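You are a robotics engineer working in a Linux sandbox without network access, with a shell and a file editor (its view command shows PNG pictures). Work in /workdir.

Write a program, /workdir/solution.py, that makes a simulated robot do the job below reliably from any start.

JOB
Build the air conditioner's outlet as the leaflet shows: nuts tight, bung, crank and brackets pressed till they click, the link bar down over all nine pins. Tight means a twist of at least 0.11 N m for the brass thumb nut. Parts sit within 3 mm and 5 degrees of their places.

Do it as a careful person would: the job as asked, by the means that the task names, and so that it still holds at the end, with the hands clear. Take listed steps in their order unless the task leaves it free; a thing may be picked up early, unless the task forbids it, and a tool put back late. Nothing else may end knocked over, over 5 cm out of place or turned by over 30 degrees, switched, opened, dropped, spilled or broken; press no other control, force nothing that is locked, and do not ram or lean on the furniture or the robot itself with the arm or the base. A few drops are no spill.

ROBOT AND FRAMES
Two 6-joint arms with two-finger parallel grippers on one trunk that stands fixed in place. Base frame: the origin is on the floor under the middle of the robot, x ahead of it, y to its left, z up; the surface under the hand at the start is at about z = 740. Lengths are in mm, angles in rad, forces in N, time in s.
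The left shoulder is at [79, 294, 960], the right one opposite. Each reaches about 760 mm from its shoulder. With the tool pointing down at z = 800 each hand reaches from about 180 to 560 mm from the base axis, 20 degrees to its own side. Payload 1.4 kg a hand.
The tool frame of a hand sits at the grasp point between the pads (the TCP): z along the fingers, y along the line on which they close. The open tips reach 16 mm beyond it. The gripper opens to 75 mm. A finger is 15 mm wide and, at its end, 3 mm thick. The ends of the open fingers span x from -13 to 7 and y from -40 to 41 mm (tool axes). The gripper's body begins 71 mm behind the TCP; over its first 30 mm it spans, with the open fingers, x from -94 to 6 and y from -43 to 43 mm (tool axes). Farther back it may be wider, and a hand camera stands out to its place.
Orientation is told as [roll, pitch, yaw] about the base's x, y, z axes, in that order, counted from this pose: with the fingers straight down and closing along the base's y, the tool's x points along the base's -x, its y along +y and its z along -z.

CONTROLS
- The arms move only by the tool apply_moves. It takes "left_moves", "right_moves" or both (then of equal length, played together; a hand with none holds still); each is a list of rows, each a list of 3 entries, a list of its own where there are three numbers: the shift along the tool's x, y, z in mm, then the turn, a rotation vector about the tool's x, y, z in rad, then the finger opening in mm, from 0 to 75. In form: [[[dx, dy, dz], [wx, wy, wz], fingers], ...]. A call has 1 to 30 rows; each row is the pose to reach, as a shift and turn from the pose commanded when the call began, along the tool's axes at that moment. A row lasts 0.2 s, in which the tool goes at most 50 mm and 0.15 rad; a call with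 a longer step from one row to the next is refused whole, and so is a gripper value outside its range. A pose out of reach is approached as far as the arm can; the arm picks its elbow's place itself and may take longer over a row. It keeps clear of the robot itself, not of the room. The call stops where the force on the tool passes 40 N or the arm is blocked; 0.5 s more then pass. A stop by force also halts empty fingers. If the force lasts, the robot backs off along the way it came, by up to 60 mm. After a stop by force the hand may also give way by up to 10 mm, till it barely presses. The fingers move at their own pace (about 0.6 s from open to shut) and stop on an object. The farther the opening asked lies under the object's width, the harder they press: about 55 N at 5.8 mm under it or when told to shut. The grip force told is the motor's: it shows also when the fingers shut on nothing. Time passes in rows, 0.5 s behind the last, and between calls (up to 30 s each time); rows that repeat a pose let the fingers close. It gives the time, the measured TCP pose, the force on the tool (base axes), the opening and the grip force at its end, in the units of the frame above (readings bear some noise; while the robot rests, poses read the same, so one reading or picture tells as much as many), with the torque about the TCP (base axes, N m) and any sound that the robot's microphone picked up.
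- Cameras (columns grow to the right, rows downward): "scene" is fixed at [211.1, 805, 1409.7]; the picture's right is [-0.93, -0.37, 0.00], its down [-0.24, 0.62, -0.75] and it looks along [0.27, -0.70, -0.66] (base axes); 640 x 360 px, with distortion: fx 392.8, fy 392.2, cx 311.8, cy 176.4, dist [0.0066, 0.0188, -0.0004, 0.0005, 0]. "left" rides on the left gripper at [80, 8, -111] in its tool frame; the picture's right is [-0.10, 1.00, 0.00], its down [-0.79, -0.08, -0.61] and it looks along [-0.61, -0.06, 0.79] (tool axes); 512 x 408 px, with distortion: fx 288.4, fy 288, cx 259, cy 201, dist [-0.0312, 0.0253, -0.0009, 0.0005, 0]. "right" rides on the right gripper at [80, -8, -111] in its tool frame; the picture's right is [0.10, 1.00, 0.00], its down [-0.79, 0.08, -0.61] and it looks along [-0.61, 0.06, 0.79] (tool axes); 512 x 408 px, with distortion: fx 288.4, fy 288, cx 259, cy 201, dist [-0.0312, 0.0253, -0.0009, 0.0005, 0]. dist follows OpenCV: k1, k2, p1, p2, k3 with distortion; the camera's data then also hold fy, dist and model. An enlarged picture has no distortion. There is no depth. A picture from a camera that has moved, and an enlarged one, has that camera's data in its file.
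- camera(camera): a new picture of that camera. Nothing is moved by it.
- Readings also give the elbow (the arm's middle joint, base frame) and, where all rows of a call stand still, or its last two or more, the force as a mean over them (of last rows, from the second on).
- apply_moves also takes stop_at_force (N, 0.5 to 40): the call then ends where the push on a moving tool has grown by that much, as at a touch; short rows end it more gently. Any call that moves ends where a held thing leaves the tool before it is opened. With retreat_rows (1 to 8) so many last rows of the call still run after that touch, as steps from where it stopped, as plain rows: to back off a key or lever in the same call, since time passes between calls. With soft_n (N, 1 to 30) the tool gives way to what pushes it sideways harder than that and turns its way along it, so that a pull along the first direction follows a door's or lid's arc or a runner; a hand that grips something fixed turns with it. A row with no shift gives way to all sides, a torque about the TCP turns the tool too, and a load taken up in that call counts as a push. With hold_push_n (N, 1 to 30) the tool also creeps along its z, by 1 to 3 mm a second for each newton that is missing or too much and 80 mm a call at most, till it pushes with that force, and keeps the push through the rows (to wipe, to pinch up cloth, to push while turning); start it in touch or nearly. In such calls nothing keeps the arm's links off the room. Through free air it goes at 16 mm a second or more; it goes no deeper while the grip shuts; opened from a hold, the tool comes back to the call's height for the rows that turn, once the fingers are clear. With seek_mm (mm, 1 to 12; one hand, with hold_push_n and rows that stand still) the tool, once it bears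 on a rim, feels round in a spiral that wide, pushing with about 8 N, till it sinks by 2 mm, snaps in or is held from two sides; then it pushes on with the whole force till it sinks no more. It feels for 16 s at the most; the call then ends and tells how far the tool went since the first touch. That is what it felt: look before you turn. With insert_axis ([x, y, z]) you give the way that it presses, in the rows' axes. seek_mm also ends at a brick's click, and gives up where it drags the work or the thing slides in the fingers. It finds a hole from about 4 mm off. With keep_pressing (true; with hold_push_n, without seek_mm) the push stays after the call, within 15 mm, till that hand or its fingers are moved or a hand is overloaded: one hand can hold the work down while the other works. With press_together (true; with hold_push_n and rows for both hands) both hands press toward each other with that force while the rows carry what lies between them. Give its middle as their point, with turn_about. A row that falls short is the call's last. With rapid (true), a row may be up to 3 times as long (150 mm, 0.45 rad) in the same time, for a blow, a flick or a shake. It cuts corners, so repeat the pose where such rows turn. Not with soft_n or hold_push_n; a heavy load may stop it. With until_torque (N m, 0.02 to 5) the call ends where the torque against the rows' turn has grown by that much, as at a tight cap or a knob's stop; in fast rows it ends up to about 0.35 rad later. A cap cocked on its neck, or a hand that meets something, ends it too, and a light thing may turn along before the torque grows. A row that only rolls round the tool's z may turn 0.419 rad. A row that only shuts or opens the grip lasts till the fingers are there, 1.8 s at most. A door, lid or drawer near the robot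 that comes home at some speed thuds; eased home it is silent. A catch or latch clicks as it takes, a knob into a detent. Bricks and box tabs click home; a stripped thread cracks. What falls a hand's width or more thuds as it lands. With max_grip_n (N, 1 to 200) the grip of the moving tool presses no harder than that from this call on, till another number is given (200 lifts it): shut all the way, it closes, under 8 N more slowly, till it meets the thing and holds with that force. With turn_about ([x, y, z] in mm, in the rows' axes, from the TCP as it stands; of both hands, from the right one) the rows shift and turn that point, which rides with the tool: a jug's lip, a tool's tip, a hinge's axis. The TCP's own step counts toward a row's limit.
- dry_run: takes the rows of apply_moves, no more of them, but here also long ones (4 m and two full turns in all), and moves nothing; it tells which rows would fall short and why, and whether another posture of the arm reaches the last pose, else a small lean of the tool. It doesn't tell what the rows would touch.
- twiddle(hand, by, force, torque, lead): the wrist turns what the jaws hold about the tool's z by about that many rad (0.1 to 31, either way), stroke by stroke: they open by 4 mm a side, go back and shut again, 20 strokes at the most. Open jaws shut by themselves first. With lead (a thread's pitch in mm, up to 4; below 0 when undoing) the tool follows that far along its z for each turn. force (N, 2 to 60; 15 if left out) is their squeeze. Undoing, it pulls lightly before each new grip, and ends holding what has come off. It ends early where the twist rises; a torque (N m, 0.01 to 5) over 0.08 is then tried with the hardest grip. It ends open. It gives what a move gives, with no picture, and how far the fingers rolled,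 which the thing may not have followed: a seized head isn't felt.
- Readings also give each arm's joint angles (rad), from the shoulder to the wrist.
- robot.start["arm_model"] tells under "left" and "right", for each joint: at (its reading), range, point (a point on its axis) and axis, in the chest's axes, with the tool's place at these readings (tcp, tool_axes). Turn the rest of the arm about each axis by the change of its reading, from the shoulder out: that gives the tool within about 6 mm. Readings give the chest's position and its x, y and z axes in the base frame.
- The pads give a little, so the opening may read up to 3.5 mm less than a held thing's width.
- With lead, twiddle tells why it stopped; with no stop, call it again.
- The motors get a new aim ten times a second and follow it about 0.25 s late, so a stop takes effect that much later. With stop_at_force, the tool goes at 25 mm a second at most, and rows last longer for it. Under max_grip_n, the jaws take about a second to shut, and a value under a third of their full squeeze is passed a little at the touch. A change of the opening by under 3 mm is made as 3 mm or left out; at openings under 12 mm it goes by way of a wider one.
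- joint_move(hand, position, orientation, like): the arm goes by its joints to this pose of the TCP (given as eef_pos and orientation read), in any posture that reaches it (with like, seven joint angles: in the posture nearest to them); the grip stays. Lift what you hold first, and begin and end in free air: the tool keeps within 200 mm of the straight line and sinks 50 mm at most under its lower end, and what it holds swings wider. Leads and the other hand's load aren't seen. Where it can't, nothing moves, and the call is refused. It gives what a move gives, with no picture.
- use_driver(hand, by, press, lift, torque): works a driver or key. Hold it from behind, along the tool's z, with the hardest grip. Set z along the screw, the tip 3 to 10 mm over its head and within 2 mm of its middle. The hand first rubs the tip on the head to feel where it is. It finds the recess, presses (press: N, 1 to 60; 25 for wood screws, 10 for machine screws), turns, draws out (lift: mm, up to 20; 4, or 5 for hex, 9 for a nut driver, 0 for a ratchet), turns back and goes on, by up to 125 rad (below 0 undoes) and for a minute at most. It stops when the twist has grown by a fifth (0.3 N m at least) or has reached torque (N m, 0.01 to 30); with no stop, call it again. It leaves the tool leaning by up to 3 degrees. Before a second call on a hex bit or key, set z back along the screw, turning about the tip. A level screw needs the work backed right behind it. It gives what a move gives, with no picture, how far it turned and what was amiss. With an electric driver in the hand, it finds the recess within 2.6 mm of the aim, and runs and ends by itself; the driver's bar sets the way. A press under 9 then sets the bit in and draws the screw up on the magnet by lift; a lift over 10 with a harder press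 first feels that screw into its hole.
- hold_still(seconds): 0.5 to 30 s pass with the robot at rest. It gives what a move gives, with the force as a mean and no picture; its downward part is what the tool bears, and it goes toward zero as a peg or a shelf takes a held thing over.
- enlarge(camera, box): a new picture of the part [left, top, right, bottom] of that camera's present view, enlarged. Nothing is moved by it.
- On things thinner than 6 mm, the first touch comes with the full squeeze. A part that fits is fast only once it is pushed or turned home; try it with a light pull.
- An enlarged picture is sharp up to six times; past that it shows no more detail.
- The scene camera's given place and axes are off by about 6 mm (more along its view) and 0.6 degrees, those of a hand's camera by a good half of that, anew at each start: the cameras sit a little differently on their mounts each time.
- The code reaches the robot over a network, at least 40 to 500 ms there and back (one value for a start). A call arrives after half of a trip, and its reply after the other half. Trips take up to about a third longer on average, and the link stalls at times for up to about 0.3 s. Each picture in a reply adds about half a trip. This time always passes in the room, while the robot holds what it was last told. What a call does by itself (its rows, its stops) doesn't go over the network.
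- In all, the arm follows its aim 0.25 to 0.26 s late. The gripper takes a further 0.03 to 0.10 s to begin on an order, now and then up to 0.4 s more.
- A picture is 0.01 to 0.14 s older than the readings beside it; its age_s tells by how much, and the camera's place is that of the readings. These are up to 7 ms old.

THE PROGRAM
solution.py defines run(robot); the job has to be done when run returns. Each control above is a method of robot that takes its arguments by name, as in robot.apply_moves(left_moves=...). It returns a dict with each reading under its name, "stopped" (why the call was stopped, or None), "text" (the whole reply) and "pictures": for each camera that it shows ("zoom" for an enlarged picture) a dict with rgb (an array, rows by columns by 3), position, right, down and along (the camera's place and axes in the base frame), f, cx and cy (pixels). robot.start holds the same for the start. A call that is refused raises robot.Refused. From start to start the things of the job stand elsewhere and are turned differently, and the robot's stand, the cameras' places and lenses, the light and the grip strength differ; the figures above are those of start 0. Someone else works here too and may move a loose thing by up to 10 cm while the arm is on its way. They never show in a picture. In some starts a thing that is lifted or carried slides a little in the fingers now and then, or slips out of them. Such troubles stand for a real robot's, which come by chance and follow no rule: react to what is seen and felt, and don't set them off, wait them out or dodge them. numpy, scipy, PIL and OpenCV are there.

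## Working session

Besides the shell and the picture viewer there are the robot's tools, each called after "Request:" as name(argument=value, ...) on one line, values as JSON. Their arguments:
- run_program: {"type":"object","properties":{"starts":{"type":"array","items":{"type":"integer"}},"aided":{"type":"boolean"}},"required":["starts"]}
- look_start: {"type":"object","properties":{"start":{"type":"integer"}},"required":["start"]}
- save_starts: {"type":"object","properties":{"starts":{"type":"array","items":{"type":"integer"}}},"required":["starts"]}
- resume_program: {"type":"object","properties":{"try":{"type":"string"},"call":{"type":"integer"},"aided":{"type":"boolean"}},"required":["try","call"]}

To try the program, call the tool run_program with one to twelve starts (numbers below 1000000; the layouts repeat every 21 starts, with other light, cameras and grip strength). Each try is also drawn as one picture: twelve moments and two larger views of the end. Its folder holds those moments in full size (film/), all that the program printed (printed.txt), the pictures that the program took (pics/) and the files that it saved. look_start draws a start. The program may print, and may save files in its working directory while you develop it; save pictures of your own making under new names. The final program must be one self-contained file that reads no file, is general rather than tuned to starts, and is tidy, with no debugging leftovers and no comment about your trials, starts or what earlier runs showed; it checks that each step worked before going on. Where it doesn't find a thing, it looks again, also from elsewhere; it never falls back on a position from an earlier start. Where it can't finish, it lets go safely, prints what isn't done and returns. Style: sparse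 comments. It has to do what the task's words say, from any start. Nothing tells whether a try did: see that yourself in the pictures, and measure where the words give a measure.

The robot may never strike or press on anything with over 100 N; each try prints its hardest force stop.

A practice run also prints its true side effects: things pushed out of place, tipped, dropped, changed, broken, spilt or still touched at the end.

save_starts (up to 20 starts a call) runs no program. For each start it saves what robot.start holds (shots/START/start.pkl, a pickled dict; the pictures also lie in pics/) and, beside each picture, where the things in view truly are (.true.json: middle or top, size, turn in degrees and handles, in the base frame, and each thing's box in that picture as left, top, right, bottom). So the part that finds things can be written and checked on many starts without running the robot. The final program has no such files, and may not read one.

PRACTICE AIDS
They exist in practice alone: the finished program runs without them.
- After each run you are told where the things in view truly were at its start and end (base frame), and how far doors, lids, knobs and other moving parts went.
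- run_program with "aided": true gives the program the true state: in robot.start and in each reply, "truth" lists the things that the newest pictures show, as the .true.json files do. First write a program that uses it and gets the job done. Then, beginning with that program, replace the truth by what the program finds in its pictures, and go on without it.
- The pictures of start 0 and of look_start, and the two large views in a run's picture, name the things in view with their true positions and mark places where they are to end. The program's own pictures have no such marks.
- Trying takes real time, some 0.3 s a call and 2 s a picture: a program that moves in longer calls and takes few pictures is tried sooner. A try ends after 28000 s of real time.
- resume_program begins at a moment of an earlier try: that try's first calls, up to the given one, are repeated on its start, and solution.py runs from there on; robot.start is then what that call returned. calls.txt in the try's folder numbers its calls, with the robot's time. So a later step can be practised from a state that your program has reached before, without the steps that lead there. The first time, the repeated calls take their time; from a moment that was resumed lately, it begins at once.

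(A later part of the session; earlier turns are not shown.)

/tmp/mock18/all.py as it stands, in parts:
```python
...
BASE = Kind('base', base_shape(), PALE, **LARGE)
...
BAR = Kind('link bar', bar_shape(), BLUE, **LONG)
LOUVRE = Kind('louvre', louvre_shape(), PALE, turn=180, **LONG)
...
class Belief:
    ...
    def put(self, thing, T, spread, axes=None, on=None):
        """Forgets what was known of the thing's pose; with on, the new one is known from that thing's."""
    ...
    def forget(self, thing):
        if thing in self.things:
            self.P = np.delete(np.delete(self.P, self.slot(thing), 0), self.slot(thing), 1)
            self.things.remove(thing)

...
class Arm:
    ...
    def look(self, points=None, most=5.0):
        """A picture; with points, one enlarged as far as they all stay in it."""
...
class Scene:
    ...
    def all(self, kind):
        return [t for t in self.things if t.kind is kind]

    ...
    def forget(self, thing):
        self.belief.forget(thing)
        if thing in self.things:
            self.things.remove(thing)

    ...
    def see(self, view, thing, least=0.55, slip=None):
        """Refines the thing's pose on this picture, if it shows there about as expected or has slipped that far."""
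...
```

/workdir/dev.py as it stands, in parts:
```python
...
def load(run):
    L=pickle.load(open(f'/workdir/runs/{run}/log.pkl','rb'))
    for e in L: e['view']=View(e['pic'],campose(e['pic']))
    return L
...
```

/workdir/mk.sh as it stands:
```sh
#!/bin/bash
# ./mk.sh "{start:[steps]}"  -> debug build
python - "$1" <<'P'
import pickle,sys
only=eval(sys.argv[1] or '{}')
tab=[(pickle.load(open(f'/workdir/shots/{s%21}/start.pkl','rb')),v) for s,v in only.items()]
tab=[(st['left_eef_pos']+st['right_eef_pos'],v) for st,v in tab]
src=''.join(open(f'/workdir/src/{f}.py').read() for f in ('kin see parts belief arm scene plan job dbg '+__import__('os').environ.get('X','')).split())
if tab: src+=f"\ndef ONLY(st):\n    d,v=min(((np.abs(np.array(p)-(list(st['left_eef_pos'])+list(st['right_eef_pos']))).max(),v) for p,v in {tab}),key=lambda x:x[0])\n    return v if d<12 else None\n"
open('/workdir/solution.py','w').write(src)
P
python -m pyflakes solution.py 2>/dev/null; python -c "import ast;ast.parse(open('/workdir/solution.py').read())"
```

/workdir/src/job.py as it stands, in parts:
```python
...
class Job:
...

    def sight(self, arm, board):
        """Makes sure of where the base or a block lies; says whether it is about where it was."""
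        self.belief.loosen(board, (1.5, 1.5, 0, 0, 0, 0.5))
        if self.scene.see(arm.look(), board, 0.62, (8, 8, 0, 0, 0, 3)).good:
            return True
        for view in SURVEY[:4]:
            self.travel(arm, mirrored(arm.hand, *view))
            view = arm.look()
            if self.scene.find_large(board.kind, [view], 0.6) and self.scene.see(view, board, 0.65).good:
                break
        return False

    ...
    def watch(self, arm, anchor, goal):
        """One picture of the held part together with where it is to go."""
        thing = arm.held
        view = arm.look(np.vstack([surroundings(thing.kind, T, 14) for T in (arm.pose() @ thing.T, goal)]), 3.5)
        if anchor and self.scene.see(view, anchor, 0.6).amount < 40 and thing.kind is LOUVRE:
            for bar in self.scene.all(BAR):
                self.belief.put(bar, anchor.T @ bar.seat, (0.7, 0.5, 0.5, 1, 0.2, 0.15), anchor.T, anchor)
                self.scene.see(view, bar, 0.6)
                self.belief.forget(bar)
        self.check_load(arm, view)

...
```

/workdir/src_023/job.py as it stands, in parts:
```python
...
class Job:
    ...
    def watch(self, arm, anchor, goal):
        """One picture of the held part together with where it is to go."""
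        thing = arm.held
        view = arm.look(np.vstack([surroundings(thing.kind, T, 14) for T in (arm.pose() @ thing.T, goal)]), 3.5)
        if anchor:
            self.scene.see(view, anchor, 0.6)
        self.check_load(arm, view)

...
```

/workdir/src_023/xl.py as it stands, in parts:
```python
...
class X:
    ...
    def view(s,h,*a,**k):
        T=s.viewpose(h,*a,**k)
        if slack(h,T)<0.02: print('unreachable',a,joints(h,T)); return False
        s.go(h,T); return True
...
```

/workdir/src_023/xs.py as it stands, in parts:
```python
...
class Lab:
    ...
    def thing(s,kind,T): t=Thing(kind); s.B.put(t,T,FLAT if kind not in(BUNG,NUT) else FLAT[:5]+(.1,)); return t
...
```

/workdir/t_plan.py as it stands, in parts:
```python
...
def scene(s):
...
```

```bash
cd /workdir && python - <<'P'
def sub(f,a,b,n=1):
    s=open(f).read(); assert s.count(a)>=1,(f,a); assert n==0 or s.count(a)==n,(f,a,s.count(a)); open(f,'w').write(s.replace(a,b))
J='src/job.py'
sub(J,"""        if anchor and self.scene.see(view, anchor, 0.6).amount < 40 and thing.kind is LOUVRE:
            for bar in self.scene.all(BAR):
                self.belief.put(bar, anchor.T @ bar.seat, (0.7, 0.5, 0.5, 1, 0.2, 0.15), anchor.T, anchor)
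                self.scene.see(view, bar, 0.6)
                self.belief.forget(bar)
""","""        if anchor:
            self.spot(view, anchor)
""")
sub(J,"""    def sight(self, arm, board):""","""    def spot(self, view, board, slip=None):
        \"\"\"Whether the board shows in the picture; where the louvre hides the base, the link bar stands in for it.\"\"\"
        good = False
        if view.load and view.load.kind is LOUVRE and board.kind is BASE:
            for bar in [t for t in self.scene.all(BAR) if t.seat is not None]:
                self.belief.put(bar, board.T @ bar.seat, (0.7, 0.5, 0.5, 1, 0.2, 0.15), board.T, board)
                good = self.scene.see(view, bar, 0.7).good
                self.belief.forget(bar)
        return self.scene.see(view, board, 0.6, None if good else slip).good or good

    def sight(self, arm, board):""")
sub(J,"if self.scene.see(arm.look(), board, 0.62, (8, 8, 0, 0, 0, 3)).good:","if self.spot(arm.look(), board, (8, 8, 0, 0, 0, 3)):")
P
./mk.sh "" && timeout 400 python mock.py 5 "[4,6,8]" > /tmp/m5.txt 2>&1; awk '/FIT louvre/{f=1} f' /tmp/mock5/out.txt | grep -v trim | grep -v held | sed -n 9,24p | cut -c1-140; rm -rf src_024; cp -r src src_024
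```

```text
 258 c201  place w 40.41090161019307 0
 261 c204     v91 see link bar 0.84/115 s1 [-0.3 -0.9 -0.5  0.   0.5  0.2] 
 261 c204     v91 see base 0.39/55 s1 [ 0.5  0.3 -0.1  0.  -0.  -0.1] BAD
 261 c205     v92 see link bar 0.83/113 s0 [-0.  -0.2 -0.2  0.1  0.4  0. ] 
 261 c205     v92 see base 0.39/55 s2 [ 0.5  0.4 -0.   0.  -0.  -0. ] BAD
 261 c205      at [ 0.4  1.  38.1] [-0.  -0.1 -0.1] F [0. 0. 0.]
 264 c207     v93 see link bar 0.84/109 s0 [ 0.  -0.1 -0.   0.  -0.   0.1] 
 264 c207     v93 see base 0.44/67 s2 [ 0.5  0.3 -0.   0.  -0.  -0.1] BAD
 264 c207      at [-0.  -0.  15.8] [ 0. -0. -0.] F [0. 0. 0.]
 264 c207    misfit [ 0.2 15.8]
 267 c209     v94 see link bar 0.83/102 s0 [-0.2  0.3  0.3  0.2 -0.2  0.2] 
 267 c209     v94 see base 0.43/73 s2 [ 0.6 -0.1 -0.4 -0.1 -0.1 -0.2] BAD
 267 c209      at [0.  0.  4.8] [-0.  0.  0.] F [0. 0. 0.]
 267 c209    misfit [0.8 5.5]
 269 c210  placed F [0.  0.  2.9]
 272 c213     v95 see base 0.43/55 s0 [ 0.4  0.4 -0.1  0.   0.  -0.2] BAD
```

Request:
run_program(starts=[20,21,22,26,27,29,30,33,34,36,37,39])

```text
start 20: the program ran to its end; ended at 184 s after 70 calls; force stops 0; side effects: none; picture: runs/024_start20/film.png
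truly, at the start (base frame, mm): air outlet base middle [526.0, 100.0, 759.0], turned -90.0 degrees; vane middle [417.0, 486.0, 774.0], turned 76.0 degrees; vane middle [313.0, 513.0, 774.0], turned -88.0 degrees; vane middle [486.0, 330.0, 774.0], turned 91.0 degrees; vane middle [407.0, 368.0, 778.0], turned -90.0 degrees; vane middle [680.0, 424.0, 774.0], turned -12.0 degrees; vane middle [626.0, 491.0, 774.0], turned -90.0 degrees; vane middle [301.0, 323.0, 774.0], turned -96.0 degrees; vane middle [619.0, 293.0, 774.0], turned -4.0 degrees; swing motor middle [470.0, -309.0, 755.0], turned 85.0 degrees; link bar middle [325.0, 113.0, 763.0], turned -93.0 degrees; louvre middle [398.0, 109.0, 763.0], turned -93.0 degrees; drain bung middle [611.0, -217.0, 748.0], turned 74.0 degrees; brass thumb nut middle [371.0, -237.0, 747.0], turned -33.0 degrees; brass thumb nut middle [320.0, -111.0, 747.0], turned -37.0 degrees; louvre bracket middle [628.0, -13.0, 746.0], turned 50.0 degrees
truly, at the end (base frame, mm): air outlet base middle [526.0, 100.0, 759.0], turned -90.0 degrees; vane middle [417.0, 486.0, 774.0], turned 76.0 degrees; vane middle [313.0, 513.0, 774.0], turned -88.0 degrees; vane middle [486.0, 330.0, 774.0], turned 91.0 degrees; vane middle [407.0, 368.0, 778.0], turned -90.0 degrees; vane middle [680.0, 424.0, 774.0], turned -12.0 degrees; vane middle [626.0, 491.0, 774.0], turned -90.0 degrees; vane middle [301.0, 323.0, 774.0], turned -96.0 degrees; vane middle [619.0, 293.0, 774.0], turned -4.0 degrees; swing motor middle [470.0, -309.0, 755.0], turned 85.0 degrees; link bar middle [325.0, 113.0, 763.0], turned -93.0 degrees; louvre middle [398.0, 109.0, 763.0], turned -93.0 degrees; drain bung middle [611.0, -217.0, 748.0], turned 74.0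 degrees; brass thumb nut middle [371.0, -237.0, 747.0], turned -33.0 degrees; louvre bracket middle [618.0, -158.0, 746.0], turned -136.0 degrees; crank middle [252.0, -33.0, 746.0], turned -145.0 degrees
again: no grip reaches the bung and its place
again: no grip reaches the bung and its place
again: no grip reaches the bung and its place
again: no grip reaches the bung and its place
again: no grip reaches the bung and its place
again: no grip reaches the bung and its place
not done: bung
not done: motor
not done: nut
not done: nut
not done: crank
not done: vane
not done: vane
not done: vane
not done: vane
not done: vane
not done: vane
not done: vane
not done: vane
not done: link bar
not done: bracket
not done: bracket
not done: louvre

start 21: the program ran to its end; ended at 2607 s after 1311 calls; force stops 0; side effects: none; picture: runs/024_start21/film.png
truly, at the start (base frame, mm): air outlet base middle [519.0, 47.0, 759.0], turned -87.0 degrees; vane middle [681.0, 448.0, 774.0], turned 61.0 degrees; vane middle [334.0, 307.0, 778.0], turned -87.0 degrees; vane middle [384.0, 417.0, 774.0], turned -97.0 degrees; vane middle [476.0, 422.0, 774.0], turned 94.0 degrees; vane middle [572.0, 362.0, 778.0], turned -87.0 degrees; vane middle [730.0, 205.0, 774.0], turned 142.0 degrees; swing motor middle [297.0, -333.0, 755.0], turned -46.0 degrees; link bar middle [306.0, 65.0, 763.0], turned -94.0 degrees; louvre middle [378.0, 60.0, 763.0], turned -94.0 degrees; drain bung middle [480.0, -325.0, 749.0], turned 137.0 degrees; brass thumb nut middle [250.0, 75.0, 747.0], turned -150.0 degrees; brass thumb nut middle [623.0, -145.0, 747.0], turned 91.0 degrees; louvre bracket middle [607.0, -339.0, 746.0], turned 165.0 degrees; louvre bracket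 middle [627.0, -97.0, 746.0], turned -72.0 degrees; crank middle [419.0, -333.0, 746.0], turned 102.0 degrees
truly, at the end (base frame, mm): air outlet base middle [520.0, 43.0, 759.0], turned -88.0 degrees; vane middle [533.0, -12.0, 777.0], turned -88.0 degrees; vane middle [527.0, 148.0, 778.0], turned -88.0 degrees; vane middle [532.0, 28.0, 778.0], turned -88.0 degrees; vane middle [525.0, 188.0, 778.0], turned -88.0 degrees; vane middle [535.0, -52.0, 777.0], turned -88.0 degrees; vane middle [524.0, 228.0, 778.0], turned -88.0 degrees; vane middle [529.0, 108.0, 778.0], turned -88.0 degrees; vane middle [530.0, 68.0, 778.0], turned -88.0 degrees; swing motor middle [539.0, -115.0, 759.0], turned -87.0 degrees; link bar middle [550.0, 57.0, 805.0], turned -88.0 degrees; louvre middle [480.0, 41.0, 771.0], turned -88.0 degrees; drain bung middle [561.0, 64.0, 754.0], turned 152.0 degrees; brass thumb nut middle [537.0, -89.0, 770.0], turned -74.0 degrees; brass thumb nut middle [539.0, -141.0, 770.0], turned 127.0 degrees; louvre bracket middle [488.0, -154.0, 762.0], turned -88.0 degrees
again: the bung is not where it seemed to be
again: the vane does not go in
again: the vane does not sit in its place

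start 22: the program ran to its end; ended at 1541 s after 733 calls; force stops 0; side effects: none; picture: runs/024_start22/film.png
truly, at the start (base frame, mm): air outlet base middle [476.0, 100.0, 759.0], turned -90.0 degrees; vane middle [197.0, 376.0, 774.0], turned 48.0 degrees; vane middle [263.0, 511.0, 774.0], turned -168.0 degrees; vane middle [408.0, 532.0, 774.0], turned -53.0 degrees; vane middle [593.0, 266.0, 774.0], turned 128.0 degrees; vane middle [473.0, 544.0, 774.0], turned -166.0 degrees; vane middle [325.0, 531.0, 774.0], turned 13.0 degrees; vane middle [612.0, 365.0, 774.0], turned -116.0 degrees; vane middle [518.0, 378.0, 778.0], turned -90.0 degrees; swing motor middle [591.0, -148.0, 755.0], turned -120.0 degrees; link bar middle [283.0, 107.0, 763.0], turned -88.0 degrees; louvre middle [356.0, 109.0, 763.0], turned -88.0 degrees; drain bung middle [399.0, -277.0, 749.0], turned -98.0 degrees; brass thumb nut middle [481.0, -186.0, 762.0], turned 169.0 degrees; brass thumb nut middle [311.0, -156.0, 762.0], turned -171.0 degrees; louvre bracket middle [302.0, -291.0, 746.0], turned 61.0 degrees
truly, at the end (base frame, mm): air outlet base middle [476.0, 102.0, 759.0], turned -91.0 degrees; vane middle [197.0, 376.0, 774.0], turned 48.0 degrees; vane middle [263.0, 511.0, 774.0], turned -168.0 degrees; vane middle [408.0, 532.0, 774.0], turned -53.0 degrees; vane middle [593.0, 266.0, 774.0], turned 128.0 degrees; vane middle [473.0, 544.0, 774.0], turned -166.0 degrees; vane middle [325.0, 531.0, 774.0], turned 13.0 degrees; vane middle [612.0, 365.0, 774.0], turned -116.0 degrees; vane middle [518.0, 378.0, 778.0], turned -90.0 degrees; swing motor middle [487.0, -56.0, 759.0], turned -90.0 degrees; link bar middle [283.0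, 107.0, 763.0], turned -88.0 degrees; louvre middle [356.0, 109.0, 763.0], turned -88.0 degrees; drain bung middle [518.0, 121.0, 755.0], turned -163.0 degrees; brass thumb nut middle [487.0, -30.0, 770.0], turned 84.0 degrees; brass thumb nut middle [487.0, -82.0, 770.0], turned 109.0 degrees; louvre bracket middle [302.0, -291.0, 746.0], turned 61.0 degrees
again: the crank is not where it seemed to be
again: the crank is not where it seemed to be
again: the crank is not where it seemed to be
not done: crank
not done: vane
not done: vane
not done: vane
not done: vane
not done: vane
not done: vane
not done: vane
not done: vane
not done: link bar
not done: bracket
not done: bracket
not done: louvre

start 26: the program ran to its end; ended at 1681 s after 898 calls; force stops 0; side effects: none; picture: runs/024_start26/film.png
truly, at the start (base frame, mm): air outlet base middle [500.0, 59.0, 759.0], turned -96.0 degrees; vane middle [309.0, 457.0, 774.0], turned -47.0 degrees; vane middle [201.0, 201.0, 774.0], turned 0.0 degrees; vane middle [250.0, 260.0, 774.0], turned -79.0 degrees; vane middle [586.0, 436.0, 774.0], turned -81.0 degrees; vane middle [222.0, 460.0, 774.0], turned -19.0 degrees; vane middle [441.0, 463.0, 774.0], turned 143.0 degrees; vane middle [517.0, 362.0, 778.0], turned -90.0 degrees; vane middle [517.0, 318.0, 778.0], turned -90.0 degrees; swing motor middle [296.0, -328.0, 755.0], turned 31.0 degrees; link bar middle [252.0, 29.0, 763.0], turned -88.0 degrees; louvre middle [325.0, 32.0, 763.0], turned -88.0 degrees; drain bung middle [205.0, -94.0, 749.0], turned 86.0 degrees; brass thumb nut middle [588.0, -261.0, 747.0], turned -126.0 degrees; brass thumb nut middle [434.0, -314.0, 747.0], turned 134.0 degrees; louvre bracket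 middle [379.0, -170.0, 746.0], turned 110.0 degrees
truly, at the end (base frame, mm): air outlet base middle [515.0, 60.0, 759.0], turned -103.0 degrees; vane middle [567.0, 238.0, 777.0], turned -103.0 degrees; vane middle [247.0, 252.0, 745.0], turned -144.0 degrees; vane middle [514.0, 4.0, 777.0], turned -101.0 degrees; vane middle [558.0, 199.0, 777.0], turned -103.0 degrees; vane middle [505.0, -35.0, 777.0], turned -103.0 degrees; vane middle [485.0, 445.0, 745.0], turned -10.0 degrees; vane middle [550.0, 160.0, 777.0], turned -103.0 degrees; vane middle [540.0, 121.0, 777.0], turned -103.0 degrees; swing motor middle [492.0, -97.0, 759.0], turned -102.0 degrees; link bar middle [252.0, 29.0, 763.0], turned -88.0 degrees; louvre middle [325.0, 32.0, 763.0], turned -88.0 degrees; drain bung middle [561.0, 70.0, 754.0], turned 164.0 degrees; brass thumb nut middle [499.0, -72.0, 770.0], turned -125.0 degrees; brass thumb nut middle [487.0, -122.0, 770.0], turned 132.0 degrees; louvre bracket middle [379.0, -170.0, 746.0], turned 110.0 degrees
again: the vane does not go in
again: the vane is not where it seemed to be
again: the fingers did not close on the vane
again: the vane is not where it seemed to be
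again: no grip reaches the vane and its place
again: no grip reaches the vane and its place
not done: vane
not done: vane
not done: link bar
not done: bracket
not done: bracket
not done: louvre

start 27: the program ran to its end; ended at 1622 s after 891 calls; force stops 0; side effects: none; picture: runs/024_start27/film.png
truly, at the start (base frame, mm): air outlet base middle [503.0, -26.0, 759.0], turned -90.0 degrees; vane middle [260.0, 269.0, 774.0], turned 151.0 degrees; vane middle [313.0, 402.0, 774.0], turned 60.0 degrees; vane middle [432.0, 423.0, 774.0], turned -72.0 degrees; vane middle [518.0, 440.0, 774.0], turned 50.0 degrees; vane middle [497.0, 379.0, 774.0], turned 102.0 degrees; vane middle [611.0, 167.0, 774.0], turned 26.0 degrees; vane middle [626.0, -41.0, 774.0], turned -29.0 degrees; vane middle [607.0, 433.0, 774.0], turned 110.0 degrees; swing motor middle [627.0, -125.0, 755.0], turned 55.0 degrees; link bar middle [289.0, 17.0, 763.0], turned -89.0 degrees; louvre middle [362.0, 18.0, 763.0], turned -89.0 degrees; drain bung middle [304.0, -211.0, 749.0], turned -128.0 degrees; brass thumb nut middle [391.0, -251.0, 747.0], turned -124.0 degrees; brass thumb nut middle [385.0, -410.0, 747.0], turned 50.0 degrees; louvre bracket middle [642.0, -274.0, 746.0], turned 94.0 degrees
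truly, at the end (base frame, mm): air outlet base middle [506.0, -23.0, 759.0], turned -92.0 degrees; vane middle [521.0, 81.0, 777.0], turned -92.0 degrees; vane middle [519.0, 41.0, 777.0], turned -92.0 degrees; vane middle [515.0, -78.0, 777.0], turned -92.0 degrees; vane middle [523.0, 122.0, 777.0], turned -92.0 degrees; vane middle [648.0, 226.0, 745.0], turned -129.0 degrees; vane middle [514.0, -118.0, 777.0], turned -92.0 degrees; vane middle [516.0, -38.0, 777.0], turned -92.0 degrees; swing motor middle [513.0, -182.0, 759.0], turned -92.0 degrees; louvre middle [362.0, 18.0, 763.0], turned -89.0 degrees; drain bung middle [549.0, -5.0, 754.0], turned 137.0 degrees; brass thumb nut middle [514.0, -155.0, 770.0], turned 51.0 degrees; brass thumb nut middle [512.0, -207.0, 770.0], turned -57.0 degrees; louvre bracket middle [642.0, -274.0, 746.0], turned 94.0 degrees; louvre bracket middle [503.0, -419.0, 746.0], turned 143.0 degrees; crank middle [520.0, -182.0, 788.0], turned -92.0 degrees
again: the fingers did not close on the vane
again: the vane is not where it seemed to be
again: the vane is not where it seemed to be
not done: vane
not done: link bar
not done: bracket
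not done: bracket
not done: louvre

start 29: the program ran to its end; ended at 543 s after 282 calls; force stops 0; side effects: none; picture: runs/024_start29/film.png
truly, at the start (base frame, mm): air outlet base middle [472.0, 30.0, 759.0], turned -88.0 degrees; vane middle [272.0, 462.0, 774.0], turned -134.0 degrees; vane middle [217.0, 97.0, 774.0], turned 12.0 degrees; vane middle [582.0, 216.0, 774.0], turned -162.0 degrees; vane middle [342.0, 466.0, 774.0], turned -168.0 degrees; vane middle [604.0, 457.0, 774.0], turned -149.0 degrees; vane middle [535.0, 457.0, 774.0], turned -161.0 degrees; vane middle [215.0, 218.0, 774.0], turned -11.0 degrees; vane middle [610.0, 360.0, 774.0], turned 152.0 degrees; swing motor middle [234.0, -189.0, 755.0], turned 165.0 degrees; link bar middle [266.0, 50.0, 763.0], turned -90.0 degrees; louvre middle [339.0, 50.0, 763.0], turned -90.0 degrees; drain bung middle [570.0, -57.0, 749.0], turned -141.0 degrees; brass thumb nut middle [587.0, -8.0, 747.0], turned -6.0 degrees; brass thumb nut middle [471.0, -210.0, 762.0], turned -104.0 degrees; louvre bracket middle [240.0, -349.0, 746.0], turned 114.0 degrees
truly, at the end (base frame, mm): air outlet base middle [473.0, 32.0, 759.0], turned -89.0 degrees; vane middle [272.0, 462.0, 774.0], turned -134.0 degrees; vane middle [217.0, 97.0, 774.0], turned 12.0 degrees; vane middle [582.0, 216.0, 774.0], turned -162.0 degrees; vane middle [342.0, 466.0, 774.0], turned -168.0 degrees; vane middle [604.0, 457.0, 774.0], turned -149.0 degrees; vane middle [535.0, 457.0, 774.0], turned -161.0 degrees; vane middle [610.0, 360.0, 774.0], turned 152.0 degrees; swing motor middle [489.0, -126.0, 759.0], turned -89.0 degrees; link bar middle [266.0, 50.0, 763.0], turned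 -90.0 degrees; louvre middle [339.0, 50.0, 763.0], turned -90.0 degrees; drain bung middle [515.0, 52.0, 754.0], turned 159.0 degrees; brass thumb nut middle [488.0, -100.0, 770.0], turned 79.0 degrees; brass thumb nut middle [471.0, -210.0, 762.0], turned -104.0 degrees; louvre bracket middle [240.0, -349.0, 746.0], turned 114.0 degrees; louvre bracket middle [222.0, -139.0, 746.0], turned 76.0 degrees
again: no grip reaches the nut and its place
again: no grip reaches the nut and its place
again: no grip reaches the nut and its place
again: no grip reaches the nut and its place
again: no grip reaches the nut and its place
again: no grip reaches the nut and its place
not done: nut
not done: crank
not done: vane
not done: vane
not done: vane
not done: vane
not done: vane
not done: vane
not done: vane
not done: vane
not done: link bar
not done: bracket
not done: bracket
not done: louvre

start 30: the program ran to its end; ended at 1974 s after 1028 calls; force stops 0; side effects: none; picture: runs/024_start30/film.png
truly, at the start (base frame, mm): air outlet base middle [509.0, 117.0, 759.0], turned -90.0 degrees; vane middle [510.0, 530.0, 774.0], turned -155.0 degrees; vane middle [435.0, 524.0, 774.0], turned -8.0 degrees; vane middle [355.0, 547.0, 774.0], turned 132.0 degrees; vane middle [694.0, 414.0, 774.0], turned -8.0 degrees; vane middle [488.0, 416.0, 778.0], turned -91.0 degrees; vane middle [588.0, 510.0, 774.0], turned -103.0 degrees; vane middle [568.0, 414.0, 778.0], turned -91.0 degrees; vane middle [567.0, 370.0, 778.0], turned -91.0 degrees; swing motor middle [674.0, -161.0, 755.0], turned -125.0 degrees; link bar middle [287.0, 71.0, 763.0], turned -92.0 degrees; louvre middle [360.0, 69.0, 763.0], turned -92.0 degrees; drain bung middle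 [251.0, -218.0, 749.0], turned 37.0 degrees; brass thumb nut middle [620.0, -40.0, 747.0], turned 145.0 degrees; brass thumb nut middle [532.0, -310.0, 747.0], turned 175.0 degrees; louvre bracket middle [475.0, -123.0, 746.0], turned 177.0 degrees
truly, at the end (base frame, mm): air outlet base middle [507.0, 117.0, 759.0], turned -91.0 degrees; vane middle [516.0, 21.0, 778.0], turned -91.0 degrees; vane middle [523.0, 302.0, 778.0], turned -92.0 degrees; vane middle [518.0, 102.0, 778.0], turned -92.0 degrees; vane middle [519.0, 142.0, 778.0], turned -91.0 degrees; vane middle [520.0, 181.0, 778.0], turned -92.0 degrees; vane middle [517.0, 61.0, 778.0], turned -91.0 degrees; vane middle [522.0, 261.0, 778.0], turned -90.0 degrees; vane middle [522.0, 222.0, 778.0], turned -91.0 degrees; swing motor middle [516.0, -41.0, 759.0], turned -91.0 degrees; link bar middle [538.0, 130.0, 805.0], turned -92.0 degrees; louvre middle [468.0, 119.0, 771.0], turned 89.0 degrees; drain bung middle [550.0, 136.0, 754.0], turned 93.0 degrees; brass thumb nut middle [515.0, -67.0, 770.0], turned 61.0 degrees; brass thumb nut middle [517.0, -15.0, 770.0], turned 66.0 degrees; louvre bracket middle [473.0, 313.0, 762.0], turned 88.0 degrees
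again: the bracket does not lie as it did

start 33: the program ran to its end; ended at 741 s after 384 calls; force stops 0; side effects: none; picture: runs/024_start33/film.png
truly, at the start (base frame, mm): air outlet base middle [539.0, 119.0, 759.0], turned -89.0 degrees; vane middle [231.0, 141.0, 774.0], turned -157.0 degrees; vane middle [357.0, 412.0, 778.0], turned -90.0 degrees; vane middle [600.0, 372.0, 774.0], turned 168.0 degrees; vane middle [454.0, 471.0, 774.0], turned 49.0 degrees; vane middle [283.0, 513.0, 774.0], turned -111.0 degrees; vane middle [641.0, 441.0, 774.0], turned -17.0 degrees; vane middle [695.0, 420.0, 774.0], turned 156.0 degrees; swing motor middle [686.0, -253.0, 755.0], turned -77.0 degrees; link bar middle [324.0, 102.0, 763.0], turned -94.0 degrees; louvre middle [397.0, 97.0, 763.0], turned -94.0 degrees; drain bung middle [592.0, -278.0, 749.0], turned 50.0 degrees; brass thumb nut middle [542.0, -150.0, 762.0], turned 3.0 degrees; brass thumb nut middle [350.0, -304.0, 747.0], turned -1.0 degrees; louvre bracket middle [248.0, -280.0, 746.0], turned -1.0 degrees; louvre bracket middle [225.0, -122.0, 746.0], turned 3.0 degrees
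truly, at the end (base frame, mm): air outlet base middle [540.0, 115.0, 759.0], turned -90.0 degrees; vane middle [242.0, 278.0, 774.0], turned -27.0 degrees; vane middle [231.0, 141.0, 774.0], turned -157.0 degrees; vane middle [357.0, 412.0, 778.0], turned -90.0 degrees; vane middle [600.0, 372.0, 774.0], turned 168.0 degrees; vane middle [454.0, 471.0, 774.0], turned 49.0 degrees; vane middle [641.0, 441.0, 774.0], turned -17.0 degrees; vane middle [695.0, 420.0, 774.0], turned 156.0 degrees; swing motor middle [551.0, -43.0, 759.0], turned -90.0 degrees; link bar middle [324.0, 102.0, 763.0], turned -94.0 degrees; louvre middle [397.0, 97.0, 763.0], turned -94.0 degrees; drain bung middle [582.0, 135.0, 754.0], turned -178.0 degrees; brass thumb nut middle [528.0, -152.0, 762.0], turned 143.0 degrees; brass thumb nut middle [552.0, -17.0, 770.0], turned 23.0 degrees; louvre bracket middle [248.0, -280.0, 746.0], turned -1.0 degrees; louvre bracket middle [225.0, -122.0, 746.0], turned 3.0 degrees
again: the fingers did not close on the nut
again: no grip reaches the nut and its place
again: no grip reaches the nut and its place
again: no grip reaches the nut and its place
again: no grip reaches the nut and its place
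again: no grip reaches the nut and its place
not done: nut
not done: crank
not done: vane
not done: vane
not done: vane
not done: vane
not done: vane
not done: vane
not done: vane
not done: vane
not done: link bar
not done: bracket
not done: bracket
not done: louvre

start 34: the program ran to its end; ended at 1952 s after 1092 calls; force stops 0; side effects: none; picture: runs/024_start34/film.png
truly, at the start (base frame, mm): air outlet base middle [504.0, -15.0, 759.0], turned -90.0 degrees; vane middle [316.0, 434.0, 774.0], turned -170.0 degrees; vane middle [261.0, 322.0, 774.0], turned -18.0 degrees; vane middle [407.0, 312.0, 778.0], turned -90.0 degrees; vane middle [261.0, 211.0, 774.0], turned 102.0 degrees; vane middle [697.0, 333.0, 774.0], turned -127.0 degrees; vane middle [506.0, 399.0, 774.0], turned 108.0 degrees; vane middle [361.0, 405.0, 774.0], turned 159.0 degrees; vane middle [631.0, 76.0, 774.0], turned -6.0 degrees; swing motor middle [716.0, -298.0, 755.0], turned 60.0 degrees; link bar middle [313.0, 20.0, 763.0], turned -90.0 degrees; louvre middle [386.0, 20.0, 763.0], turned -90.0 degrees; drain bung middle [636.0, -237.0, 749.0], turned -63.0 degrees; brass thumb nut middle [541.0, -386.0, 747.0], turned 122.0 degrees; brass thumb nut middle [273.0, -307.0, 747.0], turned -42.0 degrees; louvre bracket middle [257.0, -165.0, 746.0], turned 132.0 degrees
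truly, at the end (base frame, mm): air outlet base middle [524.0, -14.0, 759.0], turned -96.0 degrees; vane middle [550.0, 130.0, 778.0], turned -96.0 degrees; vane middle [546.0, 90.0, 778.0], turned -96.0 degrees; vane middle [542.0, 50.0, 778.0], turned -96.0 degrees; vane middle [534.0, -29.0, 778.0], turned -96.0 degrees; vane middle [525.0, -109.0, 778.0], turned -95.0 degrees; vane middle [555.0, 169.0, 777.0], turned -96.0 degrees; vane middle [538.0, 10.0, 778.0], turned -96.0 degrees; vane middle [529.0, -69.0, 778.0], turned -96.0 degrees; swing motor middle [520.0, -171.0, 759.0], turned -96.0 degrees; link bar middle [555.0, -2.0, 805.0], turned -96.0 degrees; louvre middle [485.0, -9.0, 771.0], turned -96.0 degrees; drain bung middle [568.0, 2.0, 754.0], turned -55.0 degrees; brass thumb nut middle [517.0, -198.0, 770.0], turned 141.0 degrees; brass thumb nut middle [523.0, -146.0, 770.0], turned -152.0 degrees; louvre bracket middle [506.0, 184.0, 762.0], turned 84.0 degrees
again: the bung does not lie as it did
again: the bung does not lie as it did
again: the arm was stopped

start 36: the program ran to its end; ended at 2391 s after 1236 calls; force stops 0; side effects: none; picture: runs/024_start36/film.png
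truly, at the start (base frame, mm): air outlet base middle [576.0, 100.0, 759.0], turned -90.0 degrees; vane middle [458.0, 514.0, 774.0], turned 17.0 degrees; vane middle [345.0, 365.0, 778.0], turned -93.0 degrees; vane middle [672.0, 251.0, 774.0], turned 15.0 degrees; vane middle [425.0, 362.0, 778.0], turned -93.0 degrees; vane middle [676.0, 411.0, 774.0], turned 2.0 degrees; vane middle [375.0, 565.0, 774.0], turned -132.0 degrees; vane middle [614.0, 520.0, 774.0], turned 118.0 degrees; vane middle [381.0, 496.0, 774.0], turned -44.0 degrees; swing motor middle [341.0, -299.0, 755.0], turned 81.0 degrees; link bar middle [382.0, 103.0, 763.0], turned -93.0 degrees; louvre middle [455.0, 99.0, 763.0], turned -93.0 degrees; drain bung middle [506.0, -292.0, 749.0], turned 153.0 degrees; brass thumb nut middle [418.0, -296.0, 747.0], turned -29.0 degrees; brass thumb nut middle [710.0, -224.0, 747.0], turned 157.0 degrees; louvre bracket middle [349.0, -118.0, 746.0], turned 36.0 degrees
truly, at the end (base frame, mm): air outlet base middle [573.0, 97.0, 759.0], turned -92.0 degrees; vane middle [589.0, 242.0, 778.0], turned -92.0 degrees; vane middle [588.0, 201.0, 778.0], turned -92.0 degrees; vane middle [584.0, 81.0, 778.0], turned -92.0 degrees; vane middle [586.0, 162.0, 778.0], turned -96.0 degrees; vane middle [583.0, 41.0, 778.0], turned -91.0 degrees; vane middle [582.0, 2.0, 778.0], turned -92.0 degrees; vane middle [585.0, 122.0, 778.0], turned -92.0 degrees; vane middle [590.0, 282.0, 778.0], turned -92.0 degrees; swing motor middle [582.0, -62.0, 759.0], turned -92.0 degrees; link bar middle [604.0, 109.0, 805.0], turned -92.0 degrees; louvre middle [534.0, 96.0, 771.0], turned -92.0 degrees; drain bung middle [616.0, 115.0, 754.0], turned -18.0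 degrees; brass thumb nut middle [582.0, -36.0, 770.0], turned -22.0 degrees; brass thumb nut middle [580.0, -88.0, 770.0], turned -138.0 degrees; louvre bracket middle [540.0, 293.0, 762.0], turned 88.0 degrees
again: the bung does not lie as it did
again: the bung is not where it seemed to be

start 37: the program ran to its end; ended at 1376 s after 743 calls; force stops 0; side effects: none; picture: runs/024_start37/film.png
truly, at the start (base frame, mm): air outlet base middle [516.0, 69.0, 759.0], turned -90.0 degrees; vane middle [252.0, 58.0, 774.0], turned 6.0 degrees; vane middle [319.0, 480.0, 774.0], turned 120.0 degrees; vane middle [407.0, 362.0, 778.0], turned -90.0 degrees; vane middle [382.0, 451.0, 774.0], turned 173.0 degrees; vane middle [472.0, 469.0, 774.0], turned -154.0 degrees; vane middle [487.0, 318.0, 778.0], turned -90.0 degrees; vane middle [660.0, 398.0, 774.0], turned -12.0 degrees; vane middle [667.0, 463.0, 774.0], turned 45.0 degrees; swing motor middle [365.0, -329.0, 755.0], turned -71.0 degrees; link bar middle [317.0, 70.0, 763.0], turned -90.0 degrees; louvre middle [390.0, 69.0, 763.0], turned -90.0 degrees; drain bung middle [444.0, -169.0, 749.0], turned -124.0 degrees; brass thumb nut middle [653.0, -284.0, 747.0], turned -17.0 degrees; brass thumb nut middle [484.0, -215.0, 762.0], turned -157.0 degrees; louvre bracket middle [718.0, -298.0, 746.0], turned 138.0 degrees
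truly, at the end (base frame, mm): air outlet base middle [515.0, 72.0, 759.0], turned -89.0 degrees; vane middle [319.0, 480.0, 774.0], turned 120.0 degrees; vane middle [551.0, 205.0, 763.0], turned 115.0 degrees; vane middle [382.0, 451.0, 774.0], turned 173.0 degrees; vane middle [524.0, 178.0, 777.0], turned -110.0 degrees; vane middle [524.0, 138.0, 777.0], turned -89.0 degrees; vane middle [660.0, 398.0, 774.0], turned -12.0 degrees; vane middle [667.0, 463.0, 774.0], turned 45.0 degrees; swing motor middle [531.0, -85.0, 759.0], turned -88.0 degrees; link bar middle [317.0, 70.0, 763.0], turned -90.0 degrees; louvre middle [390.0, 69.0, 763.0], turned -90.0 degrees; drain bung middle [556.0, 93.0, 754.0], turned -91.0 degrees; brass thumb nut middle [532.0, -111.0, 770.0], turned -155.0 degrees; brass thumb nut middle [531.0, -59.0, 770.0], turned 86.0 degrees; louvre bracket middle [718.0, -298.0, 746.0], turned 138.0 degrees; louvre bracket middle [622.0, -46.0, 746.0], turned -122.0 degrees
again: the nut does not lie as it did
again: the nut is not where it seemed to be
again: the nut does not go in
again: the vane has slipped out of the fingers
again: the vane does not sit in its place
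again: no grip reaches the vane and its place
again: no grip reaches the vane and its place
again: no grip reaches the vane and its place
again: the vane is not where it seemed to be
not done: vane
not done: vane
not done: vane
not done: vane
not done: vane
not done: vane
not done: vane
not done: link bar
not done: bracket
not done: bracket
not done: louvre

start 39: the program ran to its end; ended at 2030 s after 960 calls; force stops 0; side effects: none; picture: runs/024_start39/film.png
truly, at the start (base frame, mm): air outlet base middle [476.0, 100.0, 759.0], turned -90.0 degrees; vane middle [298.0, 408.0, 778.0], turned -94.0 degrees; vane middle [294.0, 364.0, 778.0], turned -94.0 degrees; vane middle [667.0, 516.0, 774.0], turned 65.0 degrees; vane middle [228.0, 292.0, 774.0], turned 8.0 degrees; vane middle [574.0, 245.0, 774.0], turned -37.0 degrees; vane middle [227.0, 442.0, 774.0], turned -28.0 degrees; vane middle [430.0, 502.0, 774.0], turned 33.0 degrees; vane middle [342.0, 500.0, 774.0], turned -140.0 degrees; swing motor middle [373.0, -288.0, 755.0], turned 178.0 degrees; link bar middle [266.0, 100.0, 763.0], turned -90.0 degrees; louvre middle [339.0, 100.0, 763.0], turned -90.0 degrees; drain bung middle [215.0, 78.0, 749.0], turned 73.0 degrees; brass thumb nut middle [314.0, -286.0, 747.0], turned 133.0 degrees; brass thumb nut middle [386.0, -67.0, 747.0], turned 125.0 degrees; louvre bracket middle [488.0, -278.0, 746.0], turned 178.0 degrees
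truly, at the end (base frame, mm): air outlet base middle [476.0, 97.0, 759.0], turned -91.0 degrees; vane middle [490.0, 242.0, 778.0], turned -92.0 degrees; vane middle [489.0, 202.0, 778.0], turned -92.0 degrees; vane middle [487.0, 122.0, 778.0], turned -92.0 degrees; vane middle [487.0, 82.0, 778.0], turned -91.0 degrees; vane middle [489.0, 162.0, 778.0], turned -91.0 degrees; vane middle [484.0, 2.0, 778.0], turned -92.0 degrees; vane middle [486.0, 42.0, 778.0], turned -92.0 degrees; swing motor middle [484.0, -61.0, 759.0], turned -91.0 degrees; link bar middle [506.0, 110.0, 805.0], turned -92.0 degrees; louvre middle [437.0, 97.0, 771.0], turned -91.0 degrees; drain bung middle [518.0, 116.0, 754.0], turned -17.0 degrees; brass thumb nut middle [484.0, -87.0, 770.0], turned 38.0 degrees; brass thumb nut middle [485.0, -35.0, 770.0], turned 40.0 degrees; louvre bracket middle [432.0, -97.0, 762.0], turned -91.0 degrees; crank middle [492.0, -61.0, 788.0], turned -91.0 degrees
```

```bash
cd /workdir && ls && ls runs | tail -15 && wc -l src/*.py
```

```text
build.sh
cal.py
cal1.pkl
cal2.py
cal3.py
cal4.py
cover.py
dev.py
finger.pkl
lastpics.py
lg.sh
m_base.py
m_base2.py
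m_finger.py
m_finger2.py
m_more.py
m_more2.py
m_more3.py
m_parts.py
mk.sh
mock.py
mont.py
obs.pkl
off.py
pics
refit.py
runs
shots
solution.py
src
src_021
src_022
src_023
src_024
start0
t_a4.py
t_belief.py
t_col.py
t_plan.py
t_prior.py
t_prior2.py
t_prior3.py
t_scene.py
t_why.py
truth.py
v
023_start6
023_start8
023_start9
024_start20
024_start21
024_start22
024_start26
024_start27
024_start29
024_start30
024_start33
024_start34
024_start36
024_start37
024_start39
   168 src/arm.py
   223 src/belief.py
    85 src/dbg.py
    59 src/e1.py
   529 src/job.py
   174 src/kin.py
   180 src/parts.py
   409 src/plan.py
   389 src/scene.py
   324 src/see.py
    29 src/x0.py
    24 src/x1.py
    18 src/x10.py
    53 src/x11.py
    17 src/x2.py
    37 src/x3.py
    17 src/x4.py
    24 src/x5.py
    15 src/x6.py
    24 src/x7.py
    22 src/x8.py
    41 src/x9.py
    46 src/xl.py
    73 src/xs.py
  2980 total
```

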